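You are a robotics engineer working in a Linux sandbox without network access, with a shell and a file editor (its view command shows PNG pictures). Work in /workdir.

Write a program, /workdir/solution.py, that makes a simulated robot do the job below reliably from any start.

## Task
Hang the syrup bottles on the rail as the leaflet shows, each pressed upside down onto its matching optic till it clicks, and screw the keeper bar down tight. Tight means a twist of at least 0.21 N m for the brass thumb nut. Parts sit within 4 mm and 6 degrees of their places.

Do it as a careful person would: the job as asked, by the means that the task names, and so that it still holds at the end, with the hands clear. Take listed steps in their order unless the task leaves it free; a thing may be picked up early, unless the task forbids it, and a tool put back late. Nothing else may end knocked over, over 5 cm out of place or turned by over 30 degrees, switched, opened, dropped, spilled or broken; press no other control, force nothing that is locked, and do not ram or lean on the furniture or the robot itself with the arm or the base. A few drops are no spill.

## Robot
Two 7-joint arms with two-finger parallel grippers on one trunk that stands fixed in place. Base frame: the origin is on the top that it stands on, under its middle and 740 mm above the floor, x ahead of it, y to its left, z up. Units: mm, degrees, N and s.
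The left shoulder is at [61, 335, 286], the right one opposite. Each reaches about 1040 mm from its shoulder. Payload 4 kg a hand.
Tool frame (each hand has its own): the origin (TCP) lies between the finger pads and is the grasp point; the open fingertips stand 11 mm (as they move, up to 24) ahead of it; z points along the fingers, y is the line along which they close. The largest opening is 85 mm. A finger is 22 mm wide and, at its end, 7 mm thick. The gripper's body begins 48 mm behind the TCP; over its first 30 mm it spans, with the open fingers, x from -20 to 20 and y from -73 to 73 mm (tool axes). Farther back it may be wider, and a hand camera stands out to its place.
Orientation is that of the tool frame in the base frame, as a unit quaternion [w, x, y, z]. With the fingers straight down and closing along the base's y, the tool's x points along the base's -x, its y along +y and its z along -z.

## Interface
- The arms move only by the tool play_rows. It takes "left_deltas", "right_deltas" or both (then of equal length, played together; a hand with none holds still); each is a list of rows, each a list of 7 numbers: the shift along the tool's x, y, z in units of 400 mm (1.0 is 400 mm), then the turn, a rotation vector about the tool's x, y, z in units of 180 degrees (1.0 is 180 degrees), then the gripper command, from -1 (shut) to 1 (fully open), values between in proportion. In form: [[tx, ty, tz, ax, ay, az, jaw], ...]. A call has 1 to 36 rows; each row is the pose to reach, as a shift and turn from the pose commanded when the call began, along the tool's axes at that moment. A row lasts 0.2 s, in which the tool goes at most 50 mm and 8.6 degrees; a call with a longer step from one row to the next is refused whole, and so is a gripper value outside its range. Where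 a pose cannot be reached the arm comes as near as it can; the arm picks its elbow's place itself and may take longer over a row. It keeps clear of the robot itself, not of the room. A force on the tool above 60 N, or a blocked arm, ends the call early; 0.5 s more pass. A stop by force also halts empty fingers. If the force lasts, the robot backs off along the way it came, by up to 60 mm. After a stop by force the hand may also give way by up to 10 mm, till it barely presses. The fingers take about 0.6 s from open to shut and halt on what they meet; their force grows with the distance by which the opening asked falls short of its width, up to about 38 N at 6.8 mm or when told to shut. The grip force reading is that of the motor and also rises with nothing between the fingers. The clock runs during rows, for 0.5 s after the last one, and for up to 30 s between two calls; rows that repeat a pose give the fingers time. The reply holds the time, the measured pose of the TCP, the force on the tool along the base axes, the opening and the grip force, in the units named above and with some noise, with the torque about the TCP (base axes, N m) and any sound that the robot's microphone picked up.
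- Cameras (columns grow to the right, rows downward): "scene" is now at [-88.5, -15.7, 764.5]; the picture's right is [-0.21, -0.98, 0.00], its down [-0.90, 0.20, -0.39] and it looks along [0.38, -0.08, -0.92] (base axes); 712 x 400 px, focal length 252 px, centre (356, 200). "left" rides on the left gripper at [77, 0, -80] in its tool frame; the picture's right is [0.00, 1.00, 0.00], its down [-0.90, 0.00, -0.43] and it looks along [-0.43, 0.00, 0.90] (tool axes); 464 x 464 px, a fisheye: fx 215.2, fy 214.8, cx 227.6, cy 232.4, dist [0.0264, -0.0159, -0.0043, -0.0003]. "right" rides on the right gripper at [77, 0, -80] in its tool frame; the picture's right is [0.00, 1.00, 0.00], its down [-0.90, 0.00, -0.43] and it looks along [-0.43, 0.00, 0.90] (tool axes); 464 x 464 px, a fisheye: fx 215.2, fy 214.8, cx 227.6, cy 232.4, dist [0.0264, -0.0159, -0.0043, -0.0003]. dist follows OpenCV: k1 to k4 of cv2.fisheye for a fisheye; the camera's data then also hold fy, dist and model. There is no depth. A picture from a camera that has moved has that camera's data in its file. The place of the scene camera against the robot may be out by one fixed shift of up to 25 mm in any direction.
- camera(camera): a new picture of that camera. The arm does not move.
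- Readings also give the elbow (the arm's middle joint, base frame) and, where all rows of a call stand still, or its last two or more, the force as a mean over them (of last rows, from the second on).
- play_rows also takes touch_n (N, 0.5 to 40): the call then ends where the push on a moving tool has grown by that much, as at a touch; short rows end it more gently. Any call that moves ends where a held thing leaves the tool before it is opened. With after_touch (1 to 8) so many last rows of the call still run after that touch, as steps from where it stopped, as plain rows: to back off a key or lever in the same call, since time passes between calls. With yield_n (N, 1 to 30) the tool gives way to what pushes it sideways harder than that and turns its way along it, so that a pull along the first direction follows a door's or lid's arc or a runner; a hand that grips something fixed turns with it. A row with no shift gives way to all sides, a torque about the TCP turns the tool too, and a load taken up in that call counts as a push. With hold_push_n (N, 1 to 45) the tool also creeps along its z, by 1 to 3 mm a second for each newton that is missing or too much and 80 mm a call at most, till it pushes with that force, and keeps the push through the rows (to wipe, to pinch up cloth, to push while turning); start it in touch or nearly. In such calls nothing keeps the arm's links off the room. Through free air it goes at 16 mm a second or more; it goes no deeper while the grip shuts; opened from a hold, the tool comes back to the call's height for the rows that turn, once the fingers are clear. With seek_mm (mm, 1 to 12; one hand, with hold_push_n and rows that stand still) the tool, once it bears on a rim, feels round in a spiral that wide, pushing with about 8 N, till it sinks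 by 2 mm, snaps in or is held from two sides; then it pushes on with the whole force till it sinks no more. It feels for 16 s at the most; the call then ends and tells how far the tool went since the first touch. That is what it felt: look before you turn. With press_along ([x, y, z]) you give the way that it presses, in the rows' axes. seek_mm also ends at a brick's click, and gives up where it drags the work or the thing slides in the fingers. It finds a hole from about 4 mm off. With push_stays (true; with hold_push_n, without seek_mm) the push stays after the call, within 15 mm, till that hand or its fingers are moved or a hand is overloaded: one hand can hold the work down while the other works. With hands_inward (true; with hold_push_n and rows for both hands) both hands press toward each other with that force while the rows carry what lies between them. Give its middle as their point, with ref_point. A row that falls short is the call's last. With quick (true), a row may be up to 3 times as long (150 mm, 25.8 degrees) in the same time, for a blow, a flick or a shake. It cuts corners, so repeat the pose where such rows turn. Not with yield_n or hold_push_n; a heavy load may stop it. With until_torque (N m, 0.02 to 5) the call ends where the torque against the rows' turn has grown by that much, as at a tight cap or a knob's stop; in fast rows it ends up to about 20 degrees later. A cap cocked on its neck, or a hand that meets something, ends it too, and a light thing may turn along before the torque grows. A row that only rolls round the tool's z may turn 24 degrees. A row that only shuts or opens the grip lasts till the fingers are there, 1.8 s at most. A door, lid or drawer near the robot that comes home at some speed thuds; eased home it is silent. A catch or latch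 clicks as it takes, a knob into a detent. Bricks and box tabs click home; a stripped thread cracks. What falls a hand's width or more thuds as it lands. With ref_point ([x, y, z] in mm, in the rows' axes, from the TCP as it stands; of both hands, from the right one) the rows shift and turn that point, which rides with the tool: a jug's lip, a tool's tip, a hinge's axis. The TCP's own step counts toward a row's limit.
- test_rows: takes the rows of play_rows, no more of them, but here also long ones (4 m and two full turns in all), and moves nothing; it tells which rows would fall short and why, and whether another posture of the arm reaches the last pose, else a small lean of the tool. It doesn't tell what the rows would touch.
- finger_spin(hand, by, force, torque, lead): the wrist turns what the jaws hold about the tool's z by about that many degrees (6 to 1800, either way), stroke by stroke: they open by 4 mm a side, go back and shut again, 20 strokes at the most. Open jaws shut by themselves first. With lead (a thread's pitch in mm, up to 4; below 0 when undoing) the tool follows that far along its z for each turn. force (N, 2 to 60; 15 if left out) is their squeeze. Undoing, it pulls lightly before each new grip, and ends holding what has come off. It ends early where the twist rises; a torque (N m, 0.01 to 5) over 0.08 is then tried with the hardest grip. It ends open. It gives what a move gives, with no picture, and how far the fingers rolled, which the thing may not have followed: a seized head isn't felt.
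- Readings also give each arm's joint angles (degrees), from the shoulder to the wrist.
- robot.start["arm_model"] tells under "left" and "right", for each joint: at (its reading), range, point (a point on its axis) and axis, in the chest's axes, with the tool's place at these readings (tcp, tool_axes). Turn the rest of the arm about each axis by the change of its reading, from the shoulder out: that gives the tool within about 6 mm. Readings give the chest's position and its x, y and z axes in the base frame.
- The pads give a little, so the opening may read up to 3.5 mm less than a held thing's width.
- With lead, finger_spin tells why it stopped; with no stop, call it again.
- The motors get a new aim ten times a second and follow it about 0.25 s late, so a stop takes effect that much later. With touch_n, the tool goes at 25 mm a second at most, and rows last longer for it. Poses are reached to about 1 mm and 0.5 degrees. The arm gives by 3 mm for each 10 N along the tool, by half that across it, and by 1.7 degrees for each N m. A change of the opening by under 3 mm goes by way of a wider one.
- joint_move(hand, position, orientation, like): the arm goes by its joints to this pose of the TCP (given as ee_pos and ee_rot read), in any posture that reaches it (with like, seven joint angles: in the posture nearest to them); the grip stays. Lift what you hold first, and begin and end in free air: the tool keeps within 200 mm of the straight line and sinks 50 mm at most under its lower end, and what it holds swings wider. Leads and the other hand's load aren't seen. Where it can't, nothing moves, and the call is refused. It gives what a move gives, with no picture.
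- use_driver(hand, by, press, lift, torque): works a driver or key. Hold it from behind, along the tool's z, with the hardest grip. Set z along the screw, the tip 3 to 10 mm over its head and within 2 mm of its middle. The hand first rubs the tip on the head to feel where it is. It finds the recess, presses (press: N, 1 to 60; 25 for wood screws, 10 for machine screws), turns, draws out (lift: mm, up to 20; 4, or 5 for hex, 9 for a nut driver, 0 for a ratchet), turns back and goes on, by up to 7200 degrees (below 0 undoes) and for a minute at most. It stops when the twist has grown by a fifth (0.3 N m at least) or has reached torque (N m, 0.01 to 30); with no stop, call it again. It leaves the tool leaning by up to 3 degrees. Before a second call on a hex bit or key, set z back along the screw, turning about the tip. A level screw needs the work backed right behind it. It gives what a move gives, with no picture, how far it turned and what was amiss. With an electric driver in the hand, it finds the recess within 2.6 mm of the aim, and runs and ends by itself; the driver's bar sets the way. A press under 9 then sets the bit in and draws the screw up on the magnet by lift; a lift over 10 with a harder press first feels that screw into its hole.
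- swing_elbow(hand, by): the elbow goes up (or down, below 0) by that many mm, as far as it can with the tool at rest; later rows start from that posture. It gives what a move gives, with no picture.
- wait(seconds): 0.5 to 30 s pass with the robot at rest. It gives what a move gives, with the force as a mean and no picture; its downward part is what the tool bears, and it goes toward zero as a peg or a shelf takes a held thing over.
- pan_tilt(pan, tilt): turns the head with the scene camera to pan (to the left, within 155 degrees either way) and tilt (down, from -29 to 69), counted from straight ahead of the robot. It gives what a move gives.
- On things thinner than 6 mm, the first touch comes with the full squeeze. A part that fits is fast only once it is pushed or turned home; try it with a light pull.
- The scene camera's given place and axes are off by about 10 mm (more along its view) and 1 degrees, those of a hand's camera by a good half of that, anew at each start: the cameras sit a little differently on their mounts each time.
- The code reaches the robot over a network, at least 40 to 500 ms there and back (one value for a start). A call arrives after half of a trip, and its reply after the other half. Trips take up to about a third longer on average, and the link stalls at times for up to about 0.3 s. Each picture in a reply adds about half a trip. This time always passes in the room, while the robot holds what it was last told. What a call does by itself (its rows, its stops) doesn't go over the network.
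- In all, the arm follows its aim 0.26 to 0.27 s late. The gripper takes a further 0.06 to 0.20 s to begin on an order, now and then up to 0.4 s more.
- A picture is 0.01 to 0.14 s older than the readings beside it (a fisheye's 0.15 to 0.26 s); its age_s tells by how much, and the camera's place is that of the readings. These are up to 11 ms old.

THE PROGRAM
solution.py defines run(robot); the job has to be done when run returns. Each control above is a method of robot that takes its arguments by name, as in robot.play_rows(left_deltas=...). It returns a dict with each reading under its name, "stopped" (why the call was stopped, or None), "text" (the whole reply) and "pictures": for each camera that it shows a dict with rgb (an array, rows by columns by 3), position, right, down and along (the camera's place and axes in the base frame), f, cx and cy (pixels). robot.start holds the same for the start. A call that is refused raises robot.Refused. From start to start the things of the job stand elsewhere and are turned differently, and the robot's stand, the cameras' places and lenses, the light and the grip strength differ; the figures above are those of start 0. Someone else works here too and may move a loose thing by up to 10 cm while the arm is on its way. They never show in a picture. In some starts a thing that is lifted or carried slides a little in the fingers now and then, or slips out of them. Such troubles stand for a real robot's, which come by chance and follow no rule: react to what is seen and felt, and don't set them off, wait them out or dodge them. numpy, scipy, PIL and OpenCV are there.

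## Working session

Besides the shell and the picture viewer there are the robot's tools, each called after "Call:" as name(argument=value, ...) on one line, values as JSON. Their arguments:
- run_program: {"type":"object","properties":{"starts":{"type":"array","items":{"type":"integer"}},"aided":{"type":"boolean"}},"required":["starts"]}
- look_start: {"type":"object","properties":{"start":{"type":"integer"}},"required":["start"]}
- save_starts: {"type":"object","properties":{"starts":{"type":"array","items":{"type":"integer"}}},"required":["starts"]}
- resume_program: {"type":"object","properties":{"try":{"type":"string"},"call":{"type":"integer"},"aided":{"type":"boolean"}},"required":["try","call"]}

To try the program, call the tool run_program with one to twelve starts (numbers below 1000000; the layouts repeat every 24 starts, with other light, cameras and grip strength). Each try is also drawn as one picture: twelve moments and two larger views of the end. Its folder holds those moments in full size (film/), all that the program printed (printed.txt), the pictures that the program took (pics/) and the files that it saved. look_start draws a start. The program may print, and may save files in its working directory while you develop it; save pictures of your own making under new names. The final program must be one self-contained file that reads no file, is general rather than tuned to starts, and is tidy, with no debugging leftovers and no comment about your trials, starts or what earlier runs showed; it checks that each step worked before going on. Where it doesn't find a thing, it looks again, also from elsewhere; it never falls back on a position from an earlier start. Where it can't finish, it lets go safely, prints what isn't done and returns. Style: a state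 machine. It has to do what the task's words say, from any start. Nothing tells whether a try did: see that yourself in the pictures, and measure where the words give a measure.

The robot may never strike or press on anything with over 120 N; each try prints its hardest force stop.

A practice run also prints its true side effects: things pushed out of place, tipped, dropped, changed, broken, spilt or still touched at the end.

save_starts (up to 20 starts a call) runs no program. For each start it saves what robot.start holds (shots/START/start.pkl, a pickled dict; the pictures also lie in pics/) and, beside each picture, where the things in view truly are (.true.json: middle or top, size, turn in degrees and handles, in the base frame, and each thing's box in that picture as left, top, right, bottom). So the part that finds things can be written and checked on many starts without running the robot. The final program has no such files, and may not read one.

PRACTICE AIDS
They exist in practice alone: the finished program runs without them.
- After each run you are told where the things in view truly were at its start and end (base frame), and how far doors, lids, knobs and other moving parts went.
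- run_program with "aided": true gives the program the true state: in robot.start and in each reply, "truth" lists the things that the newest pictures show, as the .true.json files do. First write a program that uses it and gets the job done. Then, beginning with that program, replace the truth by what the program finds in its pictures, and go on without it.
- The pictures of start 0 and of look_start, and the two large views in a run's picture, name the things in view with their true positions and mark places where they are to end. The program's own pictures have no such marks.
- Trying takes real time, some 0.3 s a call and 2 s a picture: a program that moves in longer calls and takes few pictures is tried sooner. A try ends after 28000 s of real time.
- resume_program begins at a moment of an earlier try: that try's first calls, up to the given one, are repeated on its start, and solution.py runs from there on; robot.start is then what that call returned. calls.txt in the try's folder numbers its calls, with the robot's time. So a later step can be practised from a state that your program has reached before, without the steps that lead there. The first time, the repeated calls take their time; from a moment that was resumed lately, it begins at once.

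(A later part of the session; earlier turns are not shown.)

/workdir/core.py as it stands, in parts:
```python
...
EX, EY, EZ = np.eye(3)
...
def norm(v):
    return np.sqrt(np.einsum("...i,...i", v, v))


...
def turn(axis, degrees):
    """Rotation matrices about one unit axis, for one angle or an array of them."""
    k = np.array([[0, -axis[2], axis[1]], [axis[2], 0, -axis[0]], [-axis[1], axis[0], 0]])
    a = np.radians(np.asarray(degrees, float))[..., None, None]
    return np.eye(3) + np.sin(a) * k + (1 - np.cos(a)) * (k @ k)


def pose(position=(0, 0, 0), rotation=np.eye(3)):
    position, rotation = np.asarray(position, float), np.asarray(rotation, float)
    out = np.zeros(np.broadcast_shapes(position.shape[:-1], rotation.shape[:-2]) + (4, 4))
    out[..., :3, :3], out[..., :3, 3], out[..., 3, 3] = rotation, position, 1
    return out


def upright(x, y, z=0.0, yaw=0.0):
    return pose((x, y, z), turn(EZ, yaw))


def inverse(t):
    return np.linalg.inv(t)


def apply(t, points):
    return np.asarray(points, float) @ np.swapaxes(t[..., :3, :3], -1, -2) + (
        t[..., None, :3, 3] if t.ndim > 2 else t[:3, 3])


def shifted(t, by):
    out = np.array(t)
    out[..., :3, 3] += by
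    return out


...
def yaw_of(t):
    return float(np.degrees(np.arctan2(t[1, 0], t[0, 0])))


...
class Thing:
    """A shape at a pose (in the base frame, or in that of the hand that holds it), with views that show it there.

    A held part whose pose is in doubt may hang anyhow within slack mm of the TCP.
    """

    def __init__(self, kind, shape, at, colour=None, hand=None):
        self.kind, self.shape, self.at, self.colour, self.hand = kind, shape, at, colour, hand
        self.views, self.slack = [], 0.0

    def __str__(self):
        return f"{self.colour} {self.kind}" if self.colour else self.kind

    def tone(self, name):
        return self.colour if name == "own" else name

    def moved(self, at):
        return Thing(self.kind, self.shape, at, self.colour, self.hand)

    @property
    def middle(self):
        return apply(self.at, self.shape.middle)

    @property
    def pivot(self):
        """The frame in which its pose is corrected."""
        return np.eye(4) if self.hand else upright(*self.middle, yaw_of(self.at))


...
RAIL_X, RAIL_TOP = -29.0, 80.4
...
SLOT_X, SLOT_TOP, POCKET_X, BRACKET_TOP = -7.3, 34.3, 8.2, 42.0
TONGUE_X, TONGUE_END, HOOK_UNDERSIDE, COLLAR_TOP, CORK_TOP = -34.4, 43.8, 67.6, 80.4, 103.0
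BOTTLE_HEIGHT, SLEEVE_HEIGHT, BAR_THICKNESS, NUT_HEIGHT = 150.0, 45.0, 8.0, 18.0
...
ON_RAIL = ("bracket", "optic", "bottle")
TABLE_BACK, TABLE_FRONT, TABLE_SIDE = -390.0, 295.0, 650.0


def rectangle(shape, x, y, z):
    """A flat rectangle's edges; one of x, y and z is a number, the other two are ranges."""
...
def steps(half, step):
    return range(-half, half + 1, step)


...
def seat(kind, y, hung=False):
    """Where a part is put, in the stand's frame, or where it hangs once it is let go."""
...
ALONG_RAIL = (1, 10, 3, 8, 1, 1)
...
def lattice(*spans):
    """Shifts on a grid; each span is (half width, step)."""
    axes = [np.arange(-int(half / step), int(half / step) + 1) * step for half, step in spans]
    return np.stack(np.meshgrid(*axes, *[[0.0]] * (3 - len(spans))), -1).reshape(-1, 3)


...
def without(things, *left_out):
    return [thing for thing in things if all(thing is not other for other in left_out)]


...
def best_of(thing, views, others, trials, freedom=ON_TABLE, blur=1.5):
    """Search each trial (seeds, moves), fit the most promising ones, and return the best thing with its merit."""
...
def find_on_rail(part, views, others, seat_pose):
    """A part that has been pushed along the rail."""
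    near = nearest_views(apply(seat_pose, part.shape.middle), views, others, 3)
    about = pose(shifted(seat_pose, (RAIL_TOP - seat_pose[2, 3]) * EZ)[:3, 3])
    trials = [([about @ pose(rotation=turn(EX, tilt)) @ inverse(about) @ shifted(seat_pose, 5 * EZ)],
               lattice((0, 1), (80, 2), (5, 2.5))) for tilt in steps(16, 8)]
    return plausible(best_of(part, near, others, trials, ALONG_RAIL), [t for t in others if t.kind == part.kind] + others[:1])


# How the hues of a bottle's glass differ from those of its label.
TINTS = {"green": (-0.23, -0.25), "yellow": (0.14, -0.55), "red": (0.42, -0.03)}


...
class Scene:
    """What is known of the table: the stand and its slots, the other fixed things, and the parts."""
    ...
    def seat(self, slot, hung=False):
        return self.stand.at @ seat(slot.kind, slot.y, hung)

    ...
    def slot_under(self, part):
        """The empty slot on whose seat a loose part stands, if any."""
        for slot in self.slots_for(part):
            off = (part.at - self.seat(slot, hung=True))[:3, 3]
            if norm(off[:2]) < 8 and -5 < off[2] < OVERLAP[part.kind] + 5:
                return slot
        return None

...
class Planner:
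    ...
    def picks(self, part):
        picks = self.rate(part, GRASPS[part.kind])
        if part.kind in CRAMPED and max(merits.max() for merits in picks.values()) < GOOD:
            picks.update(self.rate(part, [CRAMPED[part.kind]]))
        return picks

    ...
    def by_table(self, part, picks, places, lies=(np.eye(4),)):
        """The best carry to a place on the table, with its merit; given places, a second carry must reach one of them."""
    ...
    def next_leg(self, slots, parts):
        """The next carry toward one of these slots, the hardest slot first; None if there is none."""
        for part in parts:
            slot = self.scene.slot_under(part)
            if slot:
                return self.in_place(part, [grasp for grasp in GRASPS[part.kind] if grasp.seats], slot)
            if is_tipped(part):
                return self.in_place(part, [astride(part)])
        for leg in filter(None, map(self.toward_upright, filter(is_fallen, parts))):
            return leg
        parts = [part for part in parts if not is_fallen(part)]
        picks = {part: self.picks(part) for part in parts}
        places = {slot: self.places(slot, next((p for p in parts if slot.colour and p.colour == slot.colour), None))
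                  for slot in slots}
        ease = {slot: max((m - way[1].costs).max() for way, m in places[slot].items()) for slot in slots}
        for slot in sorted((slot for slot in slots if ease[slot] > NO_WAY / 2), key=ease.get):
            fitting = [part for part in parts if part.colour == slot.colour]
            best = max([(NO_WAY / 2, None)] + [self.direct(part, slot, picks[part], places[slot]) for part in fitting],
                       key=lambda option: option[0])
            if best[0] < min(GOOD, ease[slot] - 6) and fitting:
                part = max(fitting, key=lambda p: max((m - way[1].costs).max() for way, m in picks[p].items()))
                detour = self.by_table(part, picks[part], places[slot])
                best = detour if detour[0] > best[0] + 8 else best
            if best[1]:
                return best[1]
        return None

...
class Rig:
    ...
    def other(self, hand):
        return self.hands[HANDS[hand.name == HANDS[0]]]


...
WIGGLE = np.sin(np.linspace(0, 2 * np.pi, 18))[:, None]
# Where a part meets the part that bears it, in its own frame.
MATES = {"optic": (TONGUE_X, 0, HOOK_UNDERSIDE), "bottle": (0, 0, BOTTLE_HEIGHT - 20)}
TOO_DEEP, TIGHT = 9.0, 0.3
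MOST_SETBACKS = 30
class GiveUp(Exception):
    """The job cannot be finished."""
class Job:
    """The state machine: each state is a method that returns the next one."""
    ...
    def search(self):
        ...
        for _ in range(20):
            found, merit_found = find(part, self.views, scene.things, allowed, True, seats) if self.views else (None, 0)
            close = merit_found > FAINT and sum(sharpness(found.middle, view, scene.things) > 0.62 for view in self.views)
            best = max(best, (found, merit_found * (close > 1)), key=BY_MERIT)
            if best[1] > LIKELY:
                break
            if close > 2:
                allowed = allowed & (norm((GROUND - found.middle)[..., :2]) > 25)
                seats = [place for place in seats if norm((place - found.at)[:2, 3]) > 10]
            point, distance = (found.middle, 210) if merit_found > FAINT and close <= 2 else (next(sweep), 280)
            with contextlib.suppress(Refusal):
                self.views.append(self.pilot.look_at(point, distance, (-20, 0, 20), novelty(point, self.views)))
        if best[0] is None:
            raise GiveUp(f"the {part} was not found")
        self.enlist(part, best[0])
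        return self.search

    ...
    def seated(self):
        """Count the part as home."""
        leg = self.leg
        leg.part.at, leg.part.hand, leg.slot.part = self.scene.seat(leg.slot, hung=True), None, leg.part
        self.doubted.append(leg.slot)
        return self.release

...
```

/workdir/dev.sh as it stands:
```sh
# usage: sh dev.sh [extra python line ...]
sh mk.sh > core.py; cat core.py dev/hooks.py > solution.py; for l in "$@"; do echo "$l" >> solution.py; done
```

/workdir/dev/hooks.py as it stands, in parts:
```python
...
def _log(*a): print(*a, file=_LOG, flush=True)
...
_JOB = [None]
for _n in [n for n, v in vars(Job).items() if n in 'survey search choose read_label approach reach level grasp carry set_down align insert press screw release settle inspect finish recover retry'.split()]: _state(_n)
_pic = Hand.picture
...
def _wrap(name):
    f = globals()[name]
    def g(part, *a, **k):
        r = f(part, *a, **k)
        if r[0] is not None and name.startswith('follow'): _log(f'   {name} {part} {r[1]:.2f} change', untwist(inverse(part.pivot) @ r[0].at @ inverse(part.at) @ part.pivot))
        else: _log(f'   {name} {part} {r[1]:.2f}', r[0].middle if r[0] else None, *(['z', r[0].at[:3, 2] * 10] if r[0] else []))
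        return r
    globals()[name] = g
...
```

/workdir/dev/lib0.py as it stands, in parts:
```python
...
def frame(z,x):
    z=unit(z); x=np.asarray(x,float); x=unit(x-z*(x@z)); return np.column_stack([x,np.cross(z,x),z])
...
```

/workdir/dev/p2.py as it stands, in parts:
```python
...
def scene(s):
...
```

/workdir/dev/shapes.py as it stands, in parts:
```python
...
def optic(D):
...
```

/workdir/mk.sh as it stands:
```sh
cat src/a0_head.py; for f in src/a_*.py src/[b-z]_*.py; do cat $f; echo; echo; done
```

```bash
cd /workdir && export OMP_NUM_THREADS=1 OPENBLAS_NUM_THREADS=1 && cat > dev/e1.py <<'EOF'
from dev.ed import *
cut('i_find','''    about = pose(shifted(seat_pose''','''

# How the hues''','''    rail = upright(*seat_pose[:2, 3], RAIL_TOP, yaw_of(seat_pose))
    moves = lattice((0, 1), (50, 2), (5, 2.5)) @ rail[:3, :3].T
    trials = [([rail @ pose(5 * EZ, turn(EX, tilt)) @ inverse(rail) @ seat_pose], moves) for tilt in steps(16, 8)]
    return best_of(part, near, others, trials, ALONG_RAIL)
''')
sub('p_job',"if norm((place - found.at)[:2, 3]) > 10]","if norm((place - found.at)[:3, 3]) > 55]")
sub('p_job','''# Where a part meets the part that bears it, in its own frame.
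MATES = {"optic": (TONGUE_X, 0, HOOK_UNDERSIDE), "bottle": (0, 0, BOTTLE_HEIGHT - 20)}
''','')
sub('d_parts','''TABLE_BACK, TABLE_FRONT, TABLE_SIDE = -390.0, 295.0, 650.0
''','''TABLE_BACK, TABLE_FRONT, TABLE_SIDE = -390.0, 295.0, 650.0
# Where a part meets the part that bears it, in its own frame.
MATES = {"optic": (TONGUE_X, 0, HOOK_UNDERSIDE), "bottle": (0, 0, BOTTLE_HEIGHT - 20)}
''')
sub('k_scene','''    @property
    def free_ground''','''    def rider(self, part):
        """The loose optic that hangs on this part, if any."""
        pocket = apply(part.at, (POCKET_X, 0, BRACKET_TOP))
        optics = [other for other in self.loose if (part.kind, other.kind) == ("bracket", "optic")]
        return next((optic for optic in optics if norm(apply(optic.at, MATES["optic"]) - pocket) < 15), None)

    @property
    def free_ground''')
sub('l_planner','''            slot = self.scene.slot_under(part)
''','''            slot, rider = self.scene.slot_under(part), self.scene.rider(part)
            if rider:
                return self.by_table(rider, self.picks(rider), {})[1]
''')
open('dev/hooks.py','a').write('''SHIFT = None
_seat = Scene.seat
def _seat2(self, slot, hung=False):
    r = _seat(self, slot, hung)
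    return shifted(r, SHIFT[1]) if SHIFT and slot.y == SHIFT[0] and slot.kind in ON_RAIL else r
Scene.seat = _seat2
_choose = Job.choose
def _choose2(self):
    global SHIFT
    if SHIFT and any(s.part and (s.kind, s.y) == (SHIFT[2], SHIFT[0]) for s in self.scene.slots):
        SHIFT = None; _log('   TEST SHIFT')
        for s in self.scene.slots:
            if s.part: s.part.at = self.scene.seat(s, True)
        self.doubted = self.scene.topmost; self.views = []
        return self.search
    return _choose(self)
Job.choose = _choose2
_wrap('find_on_rail')
''')
EOF
python -m dev.e1; sh mk.sh > core.py; python dev/lint.py core.py | tail -3; cat dev/cfg.py; sed -i "s/ screw release / screw back_out release /" dev/hooks.py; sed -n '/def search/,/def track/p' src/p_job.py; sed -n '/def recover/,/def finish/p' src/p_job.py; python -m dev.p5 12 | head -8
```

```text
undefined set()
unused []
long lines 29 max 130
# usage: python -m dev.cfg "4: dict(ONLY=E, DROPS=['nut']), ..."
import pickle,sys
E=("sleeve","bar","nut"); C=eval('{'+sys.argv[1]+'}'); out=[]
for s,c in C.items():
    d=pickle.load(open(f'shots/{s}/start.pkl','rb')); out.append((list(d['left_ee_pos'])+list(d['right_ee_pos']),c))
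print('CONFIG =',out)
    def search(self):
        """Look for a missing part: close up wherever there is a hint of it, and else all over the table."""
        if self.ending or not self.missing + self.doubted:
            return self.choose
        if self.doubted:
            return self.inspect
        scene, part, seats = self.scene, self.missing[0], []
        sweep, best = list(apply(scene.stand.at, SWEEP)), (None, PRESENT)
        allowed = scene.free_ground & (sum(norm((GROUND - place)[..., :2]) < 25 for place in self.empty_places) < 2)
        if part.at is not None:
            last, seats = np.r_[part.middle[:2], 30], [scene.seat(slot, hung=True) for slot in scene.slots_for(part)]
            over_seats = [apply(place, part.shape.middle) for place in seats if norm((place[:3, 3] - last)[:2]) < 60]
            sweep = [*over_seats, last, *sorted(sweep, key=lambda point: norm(point - last))]
        sweep = itertools.cycle(sweep)
        for _ in range(20):
            found, merit_found = find(part, self.views, scene.things, allowed, True, seats) if self.views else (None, 0)
            close = merit_found > FAINT and sum(sharpness(found.middle, view, scene.things) > 0.62 for view in self.views)
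            best = max(best, (found, merit_found * (close > 1)), key=BY_MERIT)
            if best[1] > LIKELY:
                break
            if close > 2:
                allowed = allowed & (norm((GROUND - found.middle)[..., :2]) > 25)
                seats = [place for place in seats if norm((place - found.at)[:3, 3]) > 55]
            point, distance = (found.middle, 210) if merit_found > FAINT and close <= 2 else (next(sweep), 280)
            with contextlib.suppress(Refusal):
                self.views.append(self.pilot.look_at(point, distance, (-20, 0, 20), novelty(point, self.views)))
        if best[0] is None:
            raise GiveUp(f"the {part} was not found")
        self.enlist(part, best[0])
        return self.search

    def track(self, part, view):
    def recover(self):
        """Go on from a setback: with the load if there is one, or else get the empty hand clear and look about."""
        leg, hand = self.leg, self.hand
        if leg and leg.part.hand:
            self.doubted = self.scene.topmost
            if hand.loaded:
                return self.retry
        self.leg = None
        if leg and leg.part.hand:
            print(f"The {leg.part} has left the fingers.")
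            leg.part.at, leg.part.hand = hand.tool @ leg.part.at, None
            self.lose(leg.part, [])
        elif leg:
            self.planner.failures.append((leg.hand, leg.part.at @ leg.grip))
        if leg and hand and hand.name == leg.hand:
            hand.open_to(max(hand.opening, leg.grasp.opening))
            self.pilot.withdraw(hand)
        return self.search if self.scene.stand or self.ending else self.survey

    def retry(self):
        """Carry the load to its slot once more, or put it aside if that has little promise."""
        leg, hand = self.leg, self.hand
        self.look_at_load()
        self.misses += 1
        if self.misses > 2 or self.ending or self.missing or not (leg.slot and leg.grasp.seats):
            self.planner.failures.append((hand.name, leg.goal @ leg.grip))
            self.leg = self.planner.put_aside(leg, hand.tool[:3, 3]) or leg
        if self.missing and self.leg.slot:
            raise GiveUp(f"there is no room to put the {leg.part} aside")
        return self.carry

    def finish(self):
12 bracket r~ from  111 lift   0 | n7 in 111 z  66 zmean  58 len  337 2s
12 bracket r* from  190 lift   0 | n4 in 190 z 171 zmean 105 len  500 1s
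12 bracket l* from  140 lift   0 | n5 in 140 z 123 zmean  96 len  190 1s
12 bracket l* from  185 lift   0 | n5 in 185 z 123 zmean 103 len  214 1s
12 optic   r* from  122 lift   0 | n6 in 122 z 118 zmean  98 len  406 2s
12 optic   r* from  100 lift   0 | n5 in 100 z 118 zmean  94 len  451 1s
12 optic   r~ from  314 lift   0 | n3 in 307 z  97 zmean  94 len   87 0s
12 optic   r* from  308 lift   0 | n5 in 175 z 118 zmean 105 len  395 1s
```

```bash
cd /workdir && export OMP_NUM_THREADS=1 OPENBLAS_NUM_THREADS=1 && cat > dev/e1.py <<'EOF'
from dev.ed import *
sub('p_job',"self.ending or self.missing or not","self.ending or not")
sub('p_job','''        if self.missing and self.leg.slot:
            raise GiveUp(f"there is no room to put the {leg.part} aside")
''','')
sub('p_job',"self.doubted.append(leg.slot)","self.doubted = [*without(self.doubted, leg.slot.below), leg.slot]")
EOF
python -m dev.e1; sh dev.sh "$(python -m dev.cfg "5: dict(STOP='bottle', SHIFT=(-88.0,(0,-27,8),'optic')), 6: dict(STOP='bottle', SHIFT=(88.0,(0,-44,0),'bracket')), 7: dict(STOP='bottle', DROPS=['bracket','optic','bracket'])")"; python -c "import solution"
```

```text
(no output)
```

Call:
run_program(starts=[5,6,7,84,80,75,76], aided=true)

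```text
start 5: the program ran to its end; ended at 949 s after 392 calls; force stops 0; side effects: none; picture: runs/028_start5/film.png
truly, at the start (base frame, mm): rail bracket middle [275.0, -408.0, 21.0], turned -102.0 degrees; red optic middle [338.0, -693.0, 52.0], turned -98.0 degrees; rail bracket middle [415.0, -499.0, 21.0], turned -52.0 degrees; yellow optic middle [183.0, -585.0, 52.0], turned -44.0 degrees; rail bracket middle [213.0, -474.0, 21.0], turned 98.0 degrees; green optic middle [320.0, -519.0, 52.0], turned 175.0 degrees; spacer sleeve middle [275.0, -195.0, 23.0], turned 148.0 degrees; spacer sleeve middle [196.0, -33.0, 23.0], turned -41.0 degrees; keeper bar middle [400.0, -240.0, 16.0], turned 90.0 degrees; red syrup bottle middle [337.0, 140.0, 75.0], turned -60.0 degrees; yellow syrup bottle middle [289.0, -52.0, 75.0], turned -60.0 degrees; green syrup bottle middle [127.0, 62.0, 75.0], turned -96.0 degrees; brass thumb nut middle [449.0, -231.0, 9.0], turned 114.0 degrees; brass thumb nut middle [338.0, -262.0, 9.0], turned 17.0 degrees
truly, at the end (base frame, mm): rail bracket middle [157.0, -152.0, 67.0], turned 90.0 degrees; red optic middle [338.0, -693.0, 52.0], turned -98.0 degrees; rail bracket middle [157.0, -241.0, 67.0], turned 90.0 degrees; yellow optic middle [183.0, -585.0, 52.0], turned -44.0 degrees; rail bracket middle [301.0, 19.0, 21.0], turned 120.0 degrees; green optic middle [320.0, -519.0, 52.0], turned 175.0 degrees; spacer sleeve middle [312.0, -149.0, 10.0], turned 104.0 degrees; spacer sleeve middle [196.0, -33.0, 23.0], turned -41.0 degrees; keeper bar middle [400.0, -240.0, 16.0], turned 90.0 degrees; red syrup bottle middle [340.0, 220.0, 75.0], turned -91.0 degrees; yellow syrup bottle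 middle [201.0, 200.0, 75.0], turned -90.0 degrees; green syrup bottle middle [127.0, 62.0, 75.0], turned -96.0 degrees; brass thumb nut middle [449.0, -231.0, 9.0], turned 114.0 degrees; brass thumb nut middle [338.0, -262.0, 9.0], turned 17.0 degrees; leaflet middle [-44.0, -607.0, 133.0], turned 95.0 degrees
Trouble: the right hand's load has shifted.
The bracket has left the fingers.
Trouble: the right hand's load has shifted.
The bracket has left the fingers.
Trouble: no hand can bring the bracket to its place.
Trouble: no hand can bring the bracket to its place.
Trouble: the bracket was not found.
Not done: right bracket, green optic, yellow optic, red optic, green bottle, yellow bottle, red bottle, right sleeve, left sleeve, bar, right nut, left nut.

start 6: the program ran to its end; ended at 2757 s after 1433 calls; force stops 0; side effects: none; picture: runs/028_start6/film.png
truly, at the start (base frame, mm): rail bracket middle [292.0, -302.0, 21.0], turned 173.0 degrees; red optic middle [229.0, -672.0, 52.0], turned 178.0 degrees; rail bracket middle [379.0, -472.0, 21.0], turned -52.0 degrees; yellow optic middle [253.0, -580.0, 52.0], turned -94.0 degrees; rail bracket middle [233.0, 46.0, 21.0], turned 151.0 degrees; green optic middle [300.0, -455.0, 52.0], turned 34.0 degrees; spacer sleeve middle [259.0, -134.0, 23.0], turned -39.0 degrees; spacer sleeve middle [330.0, -380.0, 23.0], turned -95.0 degrees; keeper bar middle [417.0, -247.0, 16.0], turned 88.0 degrees; red syrup bottle middle [321.0, 130.0, 75.0], turned -74.0 degrees; yellow syrup bottle middle [382.0, -16.0, 75.0], turned -68.0 degrees; green syrup bottle middle [165.0, 43.0, 75.0], turned -86.0 degrees; brass thumb nut middle [248.0, 125.0, 9.0], turned 74.0 degrees; brass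 thumb nut middle [313.0, -184.0, 9.0], turned 113.0 degrees
truly, at the end (base frame, mm): rail bracket middle [157.0, -328.0, 67.0], turned 90.0 degrees; red optic middle [310.0, -279.0, 52.0], turned 90.0 degrees; rail bracket middle [157.0, -153.0, 67.0], turned 90.0 degrees; yellow optic middle [253.0, -580.0, 52.0], turned -94.0 degrees; rail bracket middle [157.0, -240.0, 67.0], turned 90.0 degrees; green optic middle [300.0, -455.0, 52.0], turned 34.0 degrees; spacer sleeve middle [259.0, -134.0, 23.0], turned -39.0 degrees; spacer sleeve middle [330.0, -380.0, 23.0], turned -95.0 degrees; keeper bar middle [417.0, -247.0, 16.0], turned 88.0 degrees; red syrup bottle middle [321.0, 130.0, 75.0], turned -74.0 degrees; yellow syrup bottle middle [382.0, -16.0, 75.0], turned -68.0 degrees; green syrup bottle middle [165.0, 43.0, 75.0], turned -86.0 degrees; brass thumb nut middle [248.0, 125.0, 9.0], turned 74.0 degrees; brass thumb nut middle [313.0, -183.0, 9.0], turned 113.0 degrees; leaflet middle [46.0, -636.0, 133.0], turned 78.0 degrees
Trouble: the left arm was stopped: stopped (left hand): the held thing left the tool; the commanded pose is now the measured one.
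The bracket has left the fingers.
The bracket has not stayed in its place.
Trouble: the red optic did not go home.
Trouble: the red optic did not go home.
Trouble: the red optic did not go home.
Trouble: the red optic did not go home.
Trouble: the red optic did not go home.
Trouble: the red optic did not go home.
Trouble: the red optic did not go home.
Trouble: the red optic did not go home.
Trouble: the red optic did not go home.
Trouble: the red optic did not go home.
Trouble: the red optic did not go home.
Trouble: the left arm was stopped: stopped (left hand): the held thing left the tool; the commanded pose is now the measured one.
The red optic has left the fingers.
Trouble: the red optic has slid in the fingers.
Trouble: the left hand has no room for the red optic.
Trouble: the left hand has no room for the red optic.
Trouble: the red optic did not go home.
Trouble: the red optic did not go home.
Trouble: the red optic did not go home.
Trouble: the red optic did not go home.
Trouble: the red optic did not go home.
Trouble: the red optic did not go home.
Trouble: the left hand's load has shifted.
Trouble: the fingers no longer hold the red optic.
The red optic has left the fingers.
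Trouble: the red optic did not go home.
Trouble: the red optic did not go home.
Trouble: the red optic did not go home.
Trouble: the red optic did not go home.
Trouble: the red optic did not go home.
Trouble: the red optic did not go home.
Trouble: the red optic did not go home.
Not done: green optic, yellow optic, red optic, green bottle, yellow bottle, red bottle, right sleeve, left sleeve, bar, right nut, left nut.

start 7: the program ran to its end; ended at 3586 s after 1885 calls; force stops 0; side effects: none; picture: runs/028_start7/film.png
truly, at the start (base frame, mm): rail bracket middle [414.0, -603.0, 21.0], turned 176.0 degrees; red optic middle [129.0, -635.0, 52.0], turned -134.0 degrees; rail bracket middle [324.0, -534.0, 21.0], turned -156.0 degrees; yellow optic middle [173.0, -543.0, 52.0], turned -153.0 degrees; rail bracket middle [324.0, -271.0, 21.0], turned -3.0 degrees; green optic middle [263.0, -417.0, 52.0], turned -106.0 degrees; spacer sleeve middle [346.0, -406.0, 23.0], turned -104.0 degrees; spacer sleeve middle [324.0, -350.0, 23.0], turned 149.0 degrees; keeper bar middle [400.0, -240.0, 16.0], turned 90.0 degrees; red syrup bottle middle [284.0, 183.0, 75.0], turned -95.0 degrees; yellow syrup bottle middle [302.0, -104.0, 75.0], turned -128.0 degrees; green syrup bottle middle [145.0, -10.0, 75.0], turned -90.0 degrees; brass thumb nut middle [358.0, -2.0, 9.0], turned -77.0 degrees; brass thumb nut middle [396.0, 125.0, 9.0], turned 172.0 degrees
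truly, at the end (base frame, mm): rail bracket middle [157.0, -152.0, 67.0], turned 90.0 degrees; red optic middle [129.0, -635.0, 52.0], turned -134.0 degrees; rail bracket middle [157.0, -328.0, 67.0], turned 90.0 degrees; yellow optic middle [173.0, -543.0, 52.0], turned -153.0 degrees; rail bracket middle [157.0, -240.0, 67.0], turned 90.0 degrees; green optic middle [252.0, 59.0, 52.0], turned 91.0 degrees; spacer sleeve middle [346.0, -406.0, 23.0], turned -104.0 degrees; spacer sleeve middle [324.0, -350.0, 23.0], turned 149.0 degrees; keeper bar middle [400.0, -240.0, 16.0], turned 90.0 degrees; red syrup bottle middle [284.0, 183.0, 75.0], turned -95.0 degrees; yellow syrup bottle middle [302.0, -104.0, 75.0], turned -128.0 degrees; green syrup bottle middle [145.0, -10.0, 75.0], turned -90.0 degrees; brass thumb nut middle [358.0, -2.0, 9.0], turned -77.0 degrees; brass thumb nut middle [396.0, 125.0, 9.0], turned 172.0 degrees; leaflet middle [-66.0, -646.0, 133.0], turned 95.0 degrees
Trouble: test drop.
The bracket has left the fingers.
Trouble: test drop.
The bracket has left the fingers.
The bracket is not where it was.
Trouble: test drop.
The green optic has left the fingers.
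Trouble: the fingers did not close on the green optic.
Trouble: the green optic did not go home.
Trouble: the green optic did not go home.
Trouble: the green optic did not go home.
Trouble: the green optic did not go home.
Trouble: the green optic did not go home.
Trouble: the green optic did not go home.
Trouble: the green optic did not go home.
Trouble: the green optic did not go home.
Trouble: the green optic did not go home.
Trouble: the green optic did not go home.
Trouble: the green optic did not go home.
Trouble: the green optic did not go home.
Trouble: the green optic did not go home.
Trouble: the green optic did not go home.
Trouble: the green optic did not go home.
Trouble: the green optic did not go home.
Trouble: the green optic did not go home.
Trouble: the green optic did not go home.
Trouble: the green optic did not go home.
Trouble: the green optic did not go home.
Trouble: the green optic did not go home.
Trouble: the green optic did not go home.
Trouble: the green optic did not go home.
Trouble: the green optic did not go home.
Trouble: the green optic did not go home.
Trouble: the green optic did not go home.
Trouble: the green optic did not go home.
Not done: green optic, yellow optic, red optic, green bottle, yellow bottle, red bottle, right sleeve, left sleeve, bar, right nut, left nut.

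start 84: the program ran to its end; ended at 2549 s after 1315 calls; force stops 0; side effects: none; picture: runs/028_start84/film.png
truly, at the start (base frame, mm): rail bracket middle [363.0, -426.0, 21.0], turned -90.0 degrees; red optic middle [354.0, -646.0, 52.0], turned -89.0 degrees; rail bracket middle [335.0, -218.0, 21.0], turned -121.0 degrees; yellow optic middle [161.0, -559.0, 52.0], turned 167.0 degrees; rail bracket middle [290.0, -303.0, 21.0], turned -39.0 degrees; green optic middle [376.0, -536.0, 52.0], turned -136.0 degrees; spacer sleeve middle [350.0, -43.0, 23.0], turned 138.0 degrees; spacer sleeve middle [176.0, 100.0, 23.0], turned 125.0 degrees; keeper bar middle [424.0, -236.0, 16.0], turned 90.0 degrees; red syrup bottle middle [390.0, 118.0, 75.0], turned -90.0 degrees; yellow syrup bottle middle [297.0, 70.0, 75.0], turned -74.0 degrees; green syrup bottle middle [189.0, -6.0, 75.0], turned -96.0 degrees; brass thumb nut middle [323.0, -113.0, 9.0], turned -38.0 degrees; brass thumb nut middle [40.0, 132.0, 9.0], turned 173.0 degrees
truly, at the end (base frame, mm): rail bracket middle [157.0, -328.0, 67.0], turned 90.0 degrees; red optic middle [311.0, -281.0, 52.0], turned 90.0 degrees; rail bracket middle [157.0, -153.0, 67.0], turned 90.0 degrees; yellow optic middle [161.0, -559.0, 52.0], turned 167.0 degrees; rail bracket middle [157.0, -241.0, 67.0], turned 90.0 degrees; green optic middle [382.0, -538.0, 52.0], turned -140.0 degrees; spacer sleeve middle [350.0, -43.0, 23.0], turned 138.0 degrees; spacer sleeve middle [176.0, 100.0, 23.0], turned 125.0 degrees; keeper bar middle [424.0, -236.0, 16.0], turned 90.0 degrees; red syrup bottle middle [390.0, 118.0, 75.0], turned -90.0 degrees; yellow syrup bottle middle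 [297.0, 70.0, 75.0], turned -74.0 degrees; green syrup bottle middle [189.0, -6.0, 75.0], turned -96.0 degrees; brass thumb nut middle [323.0, -113.0, 9.0], turned -38.0 degrees; brass thumb nut middle [40.0, 132.0, 9.0], turned 173.0 degrees; leaflet middle [-68.0, -639.0, 133.0], turned 74.0 degrees
Trouble: the right arm was stopped: stopped (right hand): the held thing left the tool; the commanded pose is now the measured one.
The bracket has left the fingers.
The bracket is not where it was.
Trouble: the red optic did not go home.
Trouble: the red optic did not go home.
Trouble: the red optic did not go home.
Trouble: the red optic did not go home.
Trouble: the red optic has slid in the fingers.
Trouble: the right arm was stopped: stopped (right hand): the held thing left the tool; the commanded pose is now the measured one.
The red optic has left the fingers.
Trouble: the red optic did not go home.
Trouble: the red optic did not go home.
Trouble: the left arm was stopped: stopped (left hand): the held thing left the tool; the commanded pose is now the measured one.
The red optic has left the fingers.
Trouble: the red optic has slid in the fingers.
Trouble: the left hand has no room for the red optic.
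Trouble: the left hand has no room for the red optic.
Trouble: the red optic did not go home.
Trouble: the red optic did not go home.
Trouble: the red optic did not go home.
Trouble: the red optic did not go home.
Trouble: the red optic has slid in the fingers.
Trouble: the red optic did not go home.
Trouble: the red optic did not go home.
Trouble: the right arm was stopped: stopped (right hand): the held thing left the tool; the commanded pose is now the measured one.
The red optic has left the fingers.
Trouble: the red optic did not go home.
Trouble: the red optic did not go home.
Trouble: the red optic did not go home.
Trouble: the red optic did not go home.
Trouble: the right arm was stopped: stopped (right hand): the held thing left the tool; the commanded pose is now the measured one.
The red optic has left the fingers.
Trouble: the red optic did not go home.
Trouble: the red optic did not go home.
Trouble: the red optic did not go home.
Trouble: the red optic did not go home.
Trouble: the red optic did not go home.
Not done: green optic, yellow optic, red optic, green bottle, yellow bottle, red bottle, right sleeve, left sleeve, bar, right nut, left nut.

start 80: the program ran to its end; ended at 3184 s after 1341 calls; force stops 0; side effects: none; picture: runs/028_start80/film.png
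truly, at the start (base frame, mm): rail bracket middle [348.0, -641.0, 21.0], turned 30.0 degrees; red optic middle [413.0, -474.0, 52.0], turned 89.0 degrees; rail bracket middle [280.0, -315.0, 21.0], turned -160.0 degrees; yellow optic middle [213.0, -571.0, 52.0], turned -169.0 degrees; rail bracket middle [307.0, -217.0, 21.0], turned 100.0 degrees; green optic middle [324.0, -483.0, 52.0], turned 55.0 degrees; spacer sleeve middle [284.0, 77.0, 23.0], turned -171.0 degrees; spacer sleeve middle [324.0, -388.0, 23.0], turned 37.0 degrees; keeper bar middle [424.0, -239.0, 16.0], turned 92.0 degrees; red syrup bottle middle [262.0, 180.0, 75.0], turned -57.0 degrees; yellow syrup bottle middle [414.0, -1.0, 75.0], turned -90.0 degrees; green syrup bottle middle [156.0, 5.0, 75.0], turned -113.0 degrees; brass thumb nut middle [323.0, -66.0, 9.0], turned 39.0 degrees; brass thumb nut middle [307.0, -130.0, 9.0], turned -90.0 degrees
truly, at the end (base frame, mm): rail bracket middle [157.0, -327.0, 67.0], turned 90.0 degrees; red optic middle [312.0, -281.0, 52.0], turned 90.0 degrees; rail bracket middle [157.0, -241.0, 67.0], turned 90.0 degrees; yellow optic middle [213.0, -571.0, 52.0], turned -169.0 degrees; rail bracket middle [157.0, -153.0, 67.0], turned 90.0 degrees; green optic middle [324.0, -483.0, 52.0], turned 55.0 degrees; spacer sleeve middle [284.0, 77.0, 23.0], turned -171.0 degrees; spacer sleeve middle [324.0, -388.0, 23.0], turned 37.0 degrees; keeper bar middle [424.0, -239.0, 16.0], turned 92.0 degrees; red syrup bottle middle [262.0, 180.0, 75.0], turned -57.0 degrees; yellow syrup bottle middle [414.0, -1.0, 75.0], turned -90.0 degrees; green syrup bottle middle [156.0, 5.0, 75.0], turned -113.0 degrees; brass thumb nut middle [323.0,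 -66.0, 9.0], turned 39.0 degrees; brass thumb nut middle [307.0, -130.0, 9.0], turned -90.0 degrees; leaflet middle [-7.0, -632.0, 133.0], turned 108.0 degrees
Trouble: the fingers did not close on the bracket.
Trouble: the right arm was stopped: stopped (right hand): the held thing left the tool; the commanded pose is now the measured one.
The bracket has left the fingers.
The bracket is not where it was.
Trouble: the right arm was stopped: stopped (right hand): the held thing left the tool; the commanded pose is now the measured one.
The bracket has left the fingers.
Trouble: the bracket has slid in the fingers.
Trouble: the bracket did not go home.
Trouble: the bracket did not go home.
Trouble: the bracket has slid in the fingers.
Trouble: the right hand has no room for the bracket.
Trouble: the bracket did not go home.
Trouble: the bracket has slid in the fingers.
Trouble: the right hand has no room for the bracket.
Trouble: the right hand has no room for the bracket.
Trouble: the bracket did not go home.
Trouble: the bracket has slid in the fingers.
Trouble: the bracket did not go home.
Trouble: the bracket did not go home.
Trouble: the bracket did not go home.
Trouble: the red optic did not go home.
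Trouble: the red optic did not go home.
Trouble: the red optic did not go home.
Trouble: the red optic did not go home.
Trouble: the right arm was stopped: stopped (right hand): the held thing left the tool; the commanded pose is now the measured one.
The red optic has left the fingers.
Trouble: the fingers did not close on the red optic.
Trouble: the red optic did not go home.
Trouble: the red optic did not go home.
Trouble: the red optic did not go home.
Trouble: the red optic did not go home.
Trouble: the red optic did not go home.
Trouble: the red optic did not go home.
Trouble: the red optic did not go home.
Trouble: the red optic did not go home.
Not done: green optic, yellow optic, red optic, green bottle, yellow bottle, red bottle, right sleeve, left sleeve, bar, right nut, left nut.

start 75: the program ran to its end; ended at 1572 s after 1000 calls; force stops 0; side effects: hang optic red is still touched; picture: runs/028_start75/film.png
truly, at the start (base frame, mm): rail bracket middle [306.0, -395.0, 21.0], turned 75.0 degrees; red optic middle [389.0, -531.0, 52.0], turned -45.0 degrees; rail bracket middle [112.0, -568.0, 21.0], turned -152.0 degrees; yellow optic middle [259.0, -472.0, 52.0], turned 66.0 degrees; rail bracket middle [128.0, -497.0, 21.0], turned -34.0 degrees; green optic middle [264.0, -307.0, 52.0], turned 140.0 degrees; spacer sleeve middle [303.0, -212.0, 23.0], turned -57.0 degrees; spacer sleeve middle [325.0, 157.0, 23.0], turned -157.0 degrees; keeper bar middle [374.0, -269.0, 16.0], turned 89.0 degrees; red syrup bottle middle [193.0, 199.0, 75.0], turned -125.0 degrees; yellow syrup bottle middle [317.0, -41.0, 75.0], turned -78.0 degrees; green syrup bottle middle [178.0, 77.0, 75.0], turned -91.0 degrees; brass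 thumb nut middle [408.0, 119.0, 9.0], turned -34.0 degrees; brass thumb nut middle [399.0, -57.0, 9.0], turned -70.0 degrees
truly, at the end (base frame, mm): rail bracket middle [157.0, -329.0, 67.0], turned 90.0 degrees; red optic middle [193.0, -329.0, 117.0], turned 90.0 degrees; rail bracket middle [157.0, -153.0, 67.0], turned 90.0 degrees; yellow optic middle [259.0, -472.0, 52.0], turned 66.0 degrees; rail bracket middle [157.0, -240.0, 67.0], turned 90.0 degrees; green optic middle [272.0, -307.0, 52.0], turned 143.0 degrees; spacer sleeve middle [303.0, -212.0, 23.0], turned -57.0 degrees; spacer sleeve middle [325.0, 157.0, 23.0], turned -157.0 degrees; keeper bar middle [374.0, -269.0, 16.0], turned 89.0 degrees; red syrup bottle middle [193.0, 199.0, 75.0], turned -125.0 degrees; yellow syrup bottle middle [317.0, -41.0, 75.0], turned -78.0 degrees; green syrup bottle middle [178.0, 77.0, 75.0], turned -91.0 degrees; brass thumb nut middle [408.0, 119.0, 9.0], turned -34.0 degrees; brass thumb nut middle [399.0, -57.0, 9.0], turned -70.0 degrees; leaflet middle [-71.0, -635.0, 133.0], turned 97.0 degrees
Trouble: the bracket has slid in the fingers.
Trouble: the red optic did not go home.
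Trouble: the red optic did not go home.
Trouble: the red optic did not go home.
Trouble: the red optic did not go home.
Trouble: the red optic did not go home.
Trouble: the red optic did not go home.
Trouble: the red optic did not go home.
Trouble: the red optic did not go home.
Trouble: the red optic did not go home.
Trouble: the red optic did not go home.
Trouble: the red optic did not go home.
Trouble: the red optic did not go home.
Trouble: the red optic did not go home.
Trouble: the red optic did not go home.
Trouble: the red optic did not go home.
Trouble: the red optic did not go home.
Trouble: the red optic did not go home.
Trouble: the red optic did not go home.
Trouble: the red optic did not go home.
Trouble: the red optic did not go home.
Trouble: the red optic did not go home.
Trouble: the red optic did not go home.
Trouble: the red optic did not go home.
Trouble: the red optic did not go home.
Trouble: the red optic did not go home.
Trouble: the red optic did not go home.
Trouble: the red optic did not go home.
Trouble: the red optic did not go home.
Trouble: the red optic did not go home.
Trouble: the red optic did not go home.
Trouble: the red optic did not go home.
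Trouble: the red optic did not go home.
Trouble: the red optic did not go home.
Trouble: the red optic did not go home.
Trouble: the red optic did not go home.
Trouble: the red optic did not go home.
Trouble: the red optic did not go home.
Trouble: the red optic did not go home.
Not done: green optic, yellow optic, red optic, green bottle, yellow bottle, red bottle, right sleeve, left sleeve, bar, right nut, left nut.

start 76: the program ran to its end; ended at 3469 s after 1759 calls; force stops 0; side effects: none; picture: runs/028_start76/film.png
truly, at the start (base frame, mm): rail bracket middle [348.0, -428.0, 21.0], turned -131.0 degrees; red optic middle [278.0, -355.0, 52.0], turned 9.0 degrees; rail bracket middle [367.0, -353.0, 21.0], turned -109.0 degrees; yellow optic middle [151.0, -597.0, 52.0], turned -100.0 degrees; rail bracket middle [240.0, -28.0, 21.0], turned -130.0 degrees; green optic middle [167.0, -370.0, 52.0], turned 72.0 degrees; spacer sleeve middle [266.0, 57.0, 23.0], turned -52.0 degrees; spacer sleeve middle [46.0, 233.0, 23.0], turned 46.0 degrees; keeper bar middle [390.0, -85.0, 11.0], turned 90.0 degrees; red syrup bottle middle [279.0, 297.0, 75.0], turned -112.0 degrees; yellow syrup bottle middle [334.0, 190.0, 75.0], turned -78.0 degrees; green syrup bottle middle [25.0, 157.0, 75.0], turned -111.0 degrees; brass thumb nut middle [294.0, -120.0, 9.0], turned 21.0 degrees; brass thumb nut middle [260.0, 207.0, 9.0], turned -100.0 degrees
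truly, at the end (base frame, mm): rail bracket middle [107.0, -90.0, 67.0], turned 90.0 degrees; red optic middle [252.0, -221.0, 52.0], turned 96.0 degrees; rail bracket middle [107.0, -2.0, 67.0], turned 90.0 degrees; yellow optic middle [151.0, -597.0, 52.0], turned -100.0 degrees; rail bracket middle [107.0, -179.0, 67.0], turned 90.0 degrees; green optic middle [167.0, -370.0, 52.0], turned 72.0 degrees; spacer sleeve middle [266.0, 57.0, 23.0], turned -52.0 degrees; spacer sleeve middle [46.0, 233.0, 23.0], turned 46.0 degrees; keeper bar middle [390.0, -85.0, 11.0], turned 90.0 degrees; red syrup bottle middle [279.0, 297.0, 75.0], turned -112.0 degrees; yellow syrup bottle middle [334.0, 190.0, 75.0], turned -78.0 degrees; green syrup bottle middle [25.0, 157.0, 75.0], turned -111.0 degrees; brass thumb nut middle [294.0, -120.0, 9.0], turned 21.0 degrees; brass thumb nut middle [260.0, 207.0, 9.0], turned -100.0 degrees; leaflet middle [-98.0, -405.0, 133.0], turned 90.0 degrees
Trouble: the right arm has no way to its goal.
Trouble: the right arm has no way to its goal.
Trouble: the red optic did not go home.
Trouble: the red optic did not go home.
Trouble: the red optic did not go home.
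Trouble: the red optic did not go home.
Trouble: the red optic did not go home.
Trouble: the red optic did not go home.
Trouble: the red optic did not go home.
Trouble: the red optic did not go home.
Trouble: the left arm was stopped: stopped (left hand): the held thing left the tool; the commanded pose is now the measured one.
The red optic has left the fingers.
Trouble: the red optic did not go home.
Trouble: the red optic did not go home.
Trouble: the red optic has slid in the fingers.
The red optic is not where it was.
Trouble: the red optic has slid in the fingers.
The red optic is not where it was.
Trouble: the red optic did not go home.
Trouble: the red optic did not go home.
Trouble: the red optic did not go home.
Trouble: the red optic did not go home.
Trouble: the red optic did not go home.
Trouble: the red optic did not go home.
Trouble: the red optic did not go home.
Trouble: the red optic did not go home.
Trouble: the red optic did not go home.
Trouble: the red optic did not go home.
Trouble: the red optic did not go home.
Trouble: the red optic did not go home.
Trouble: the red optic did not go home.
Trouble: the red optic did not go home.
Trouble: the red optic did not go home.
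Trouble: the red optic did not go home.
Not done: green optic, yellow optic, red optic, green bottle, yellow bottle, red bottle, right sleeve, left sleeve, bar, right nut, left nut.
```

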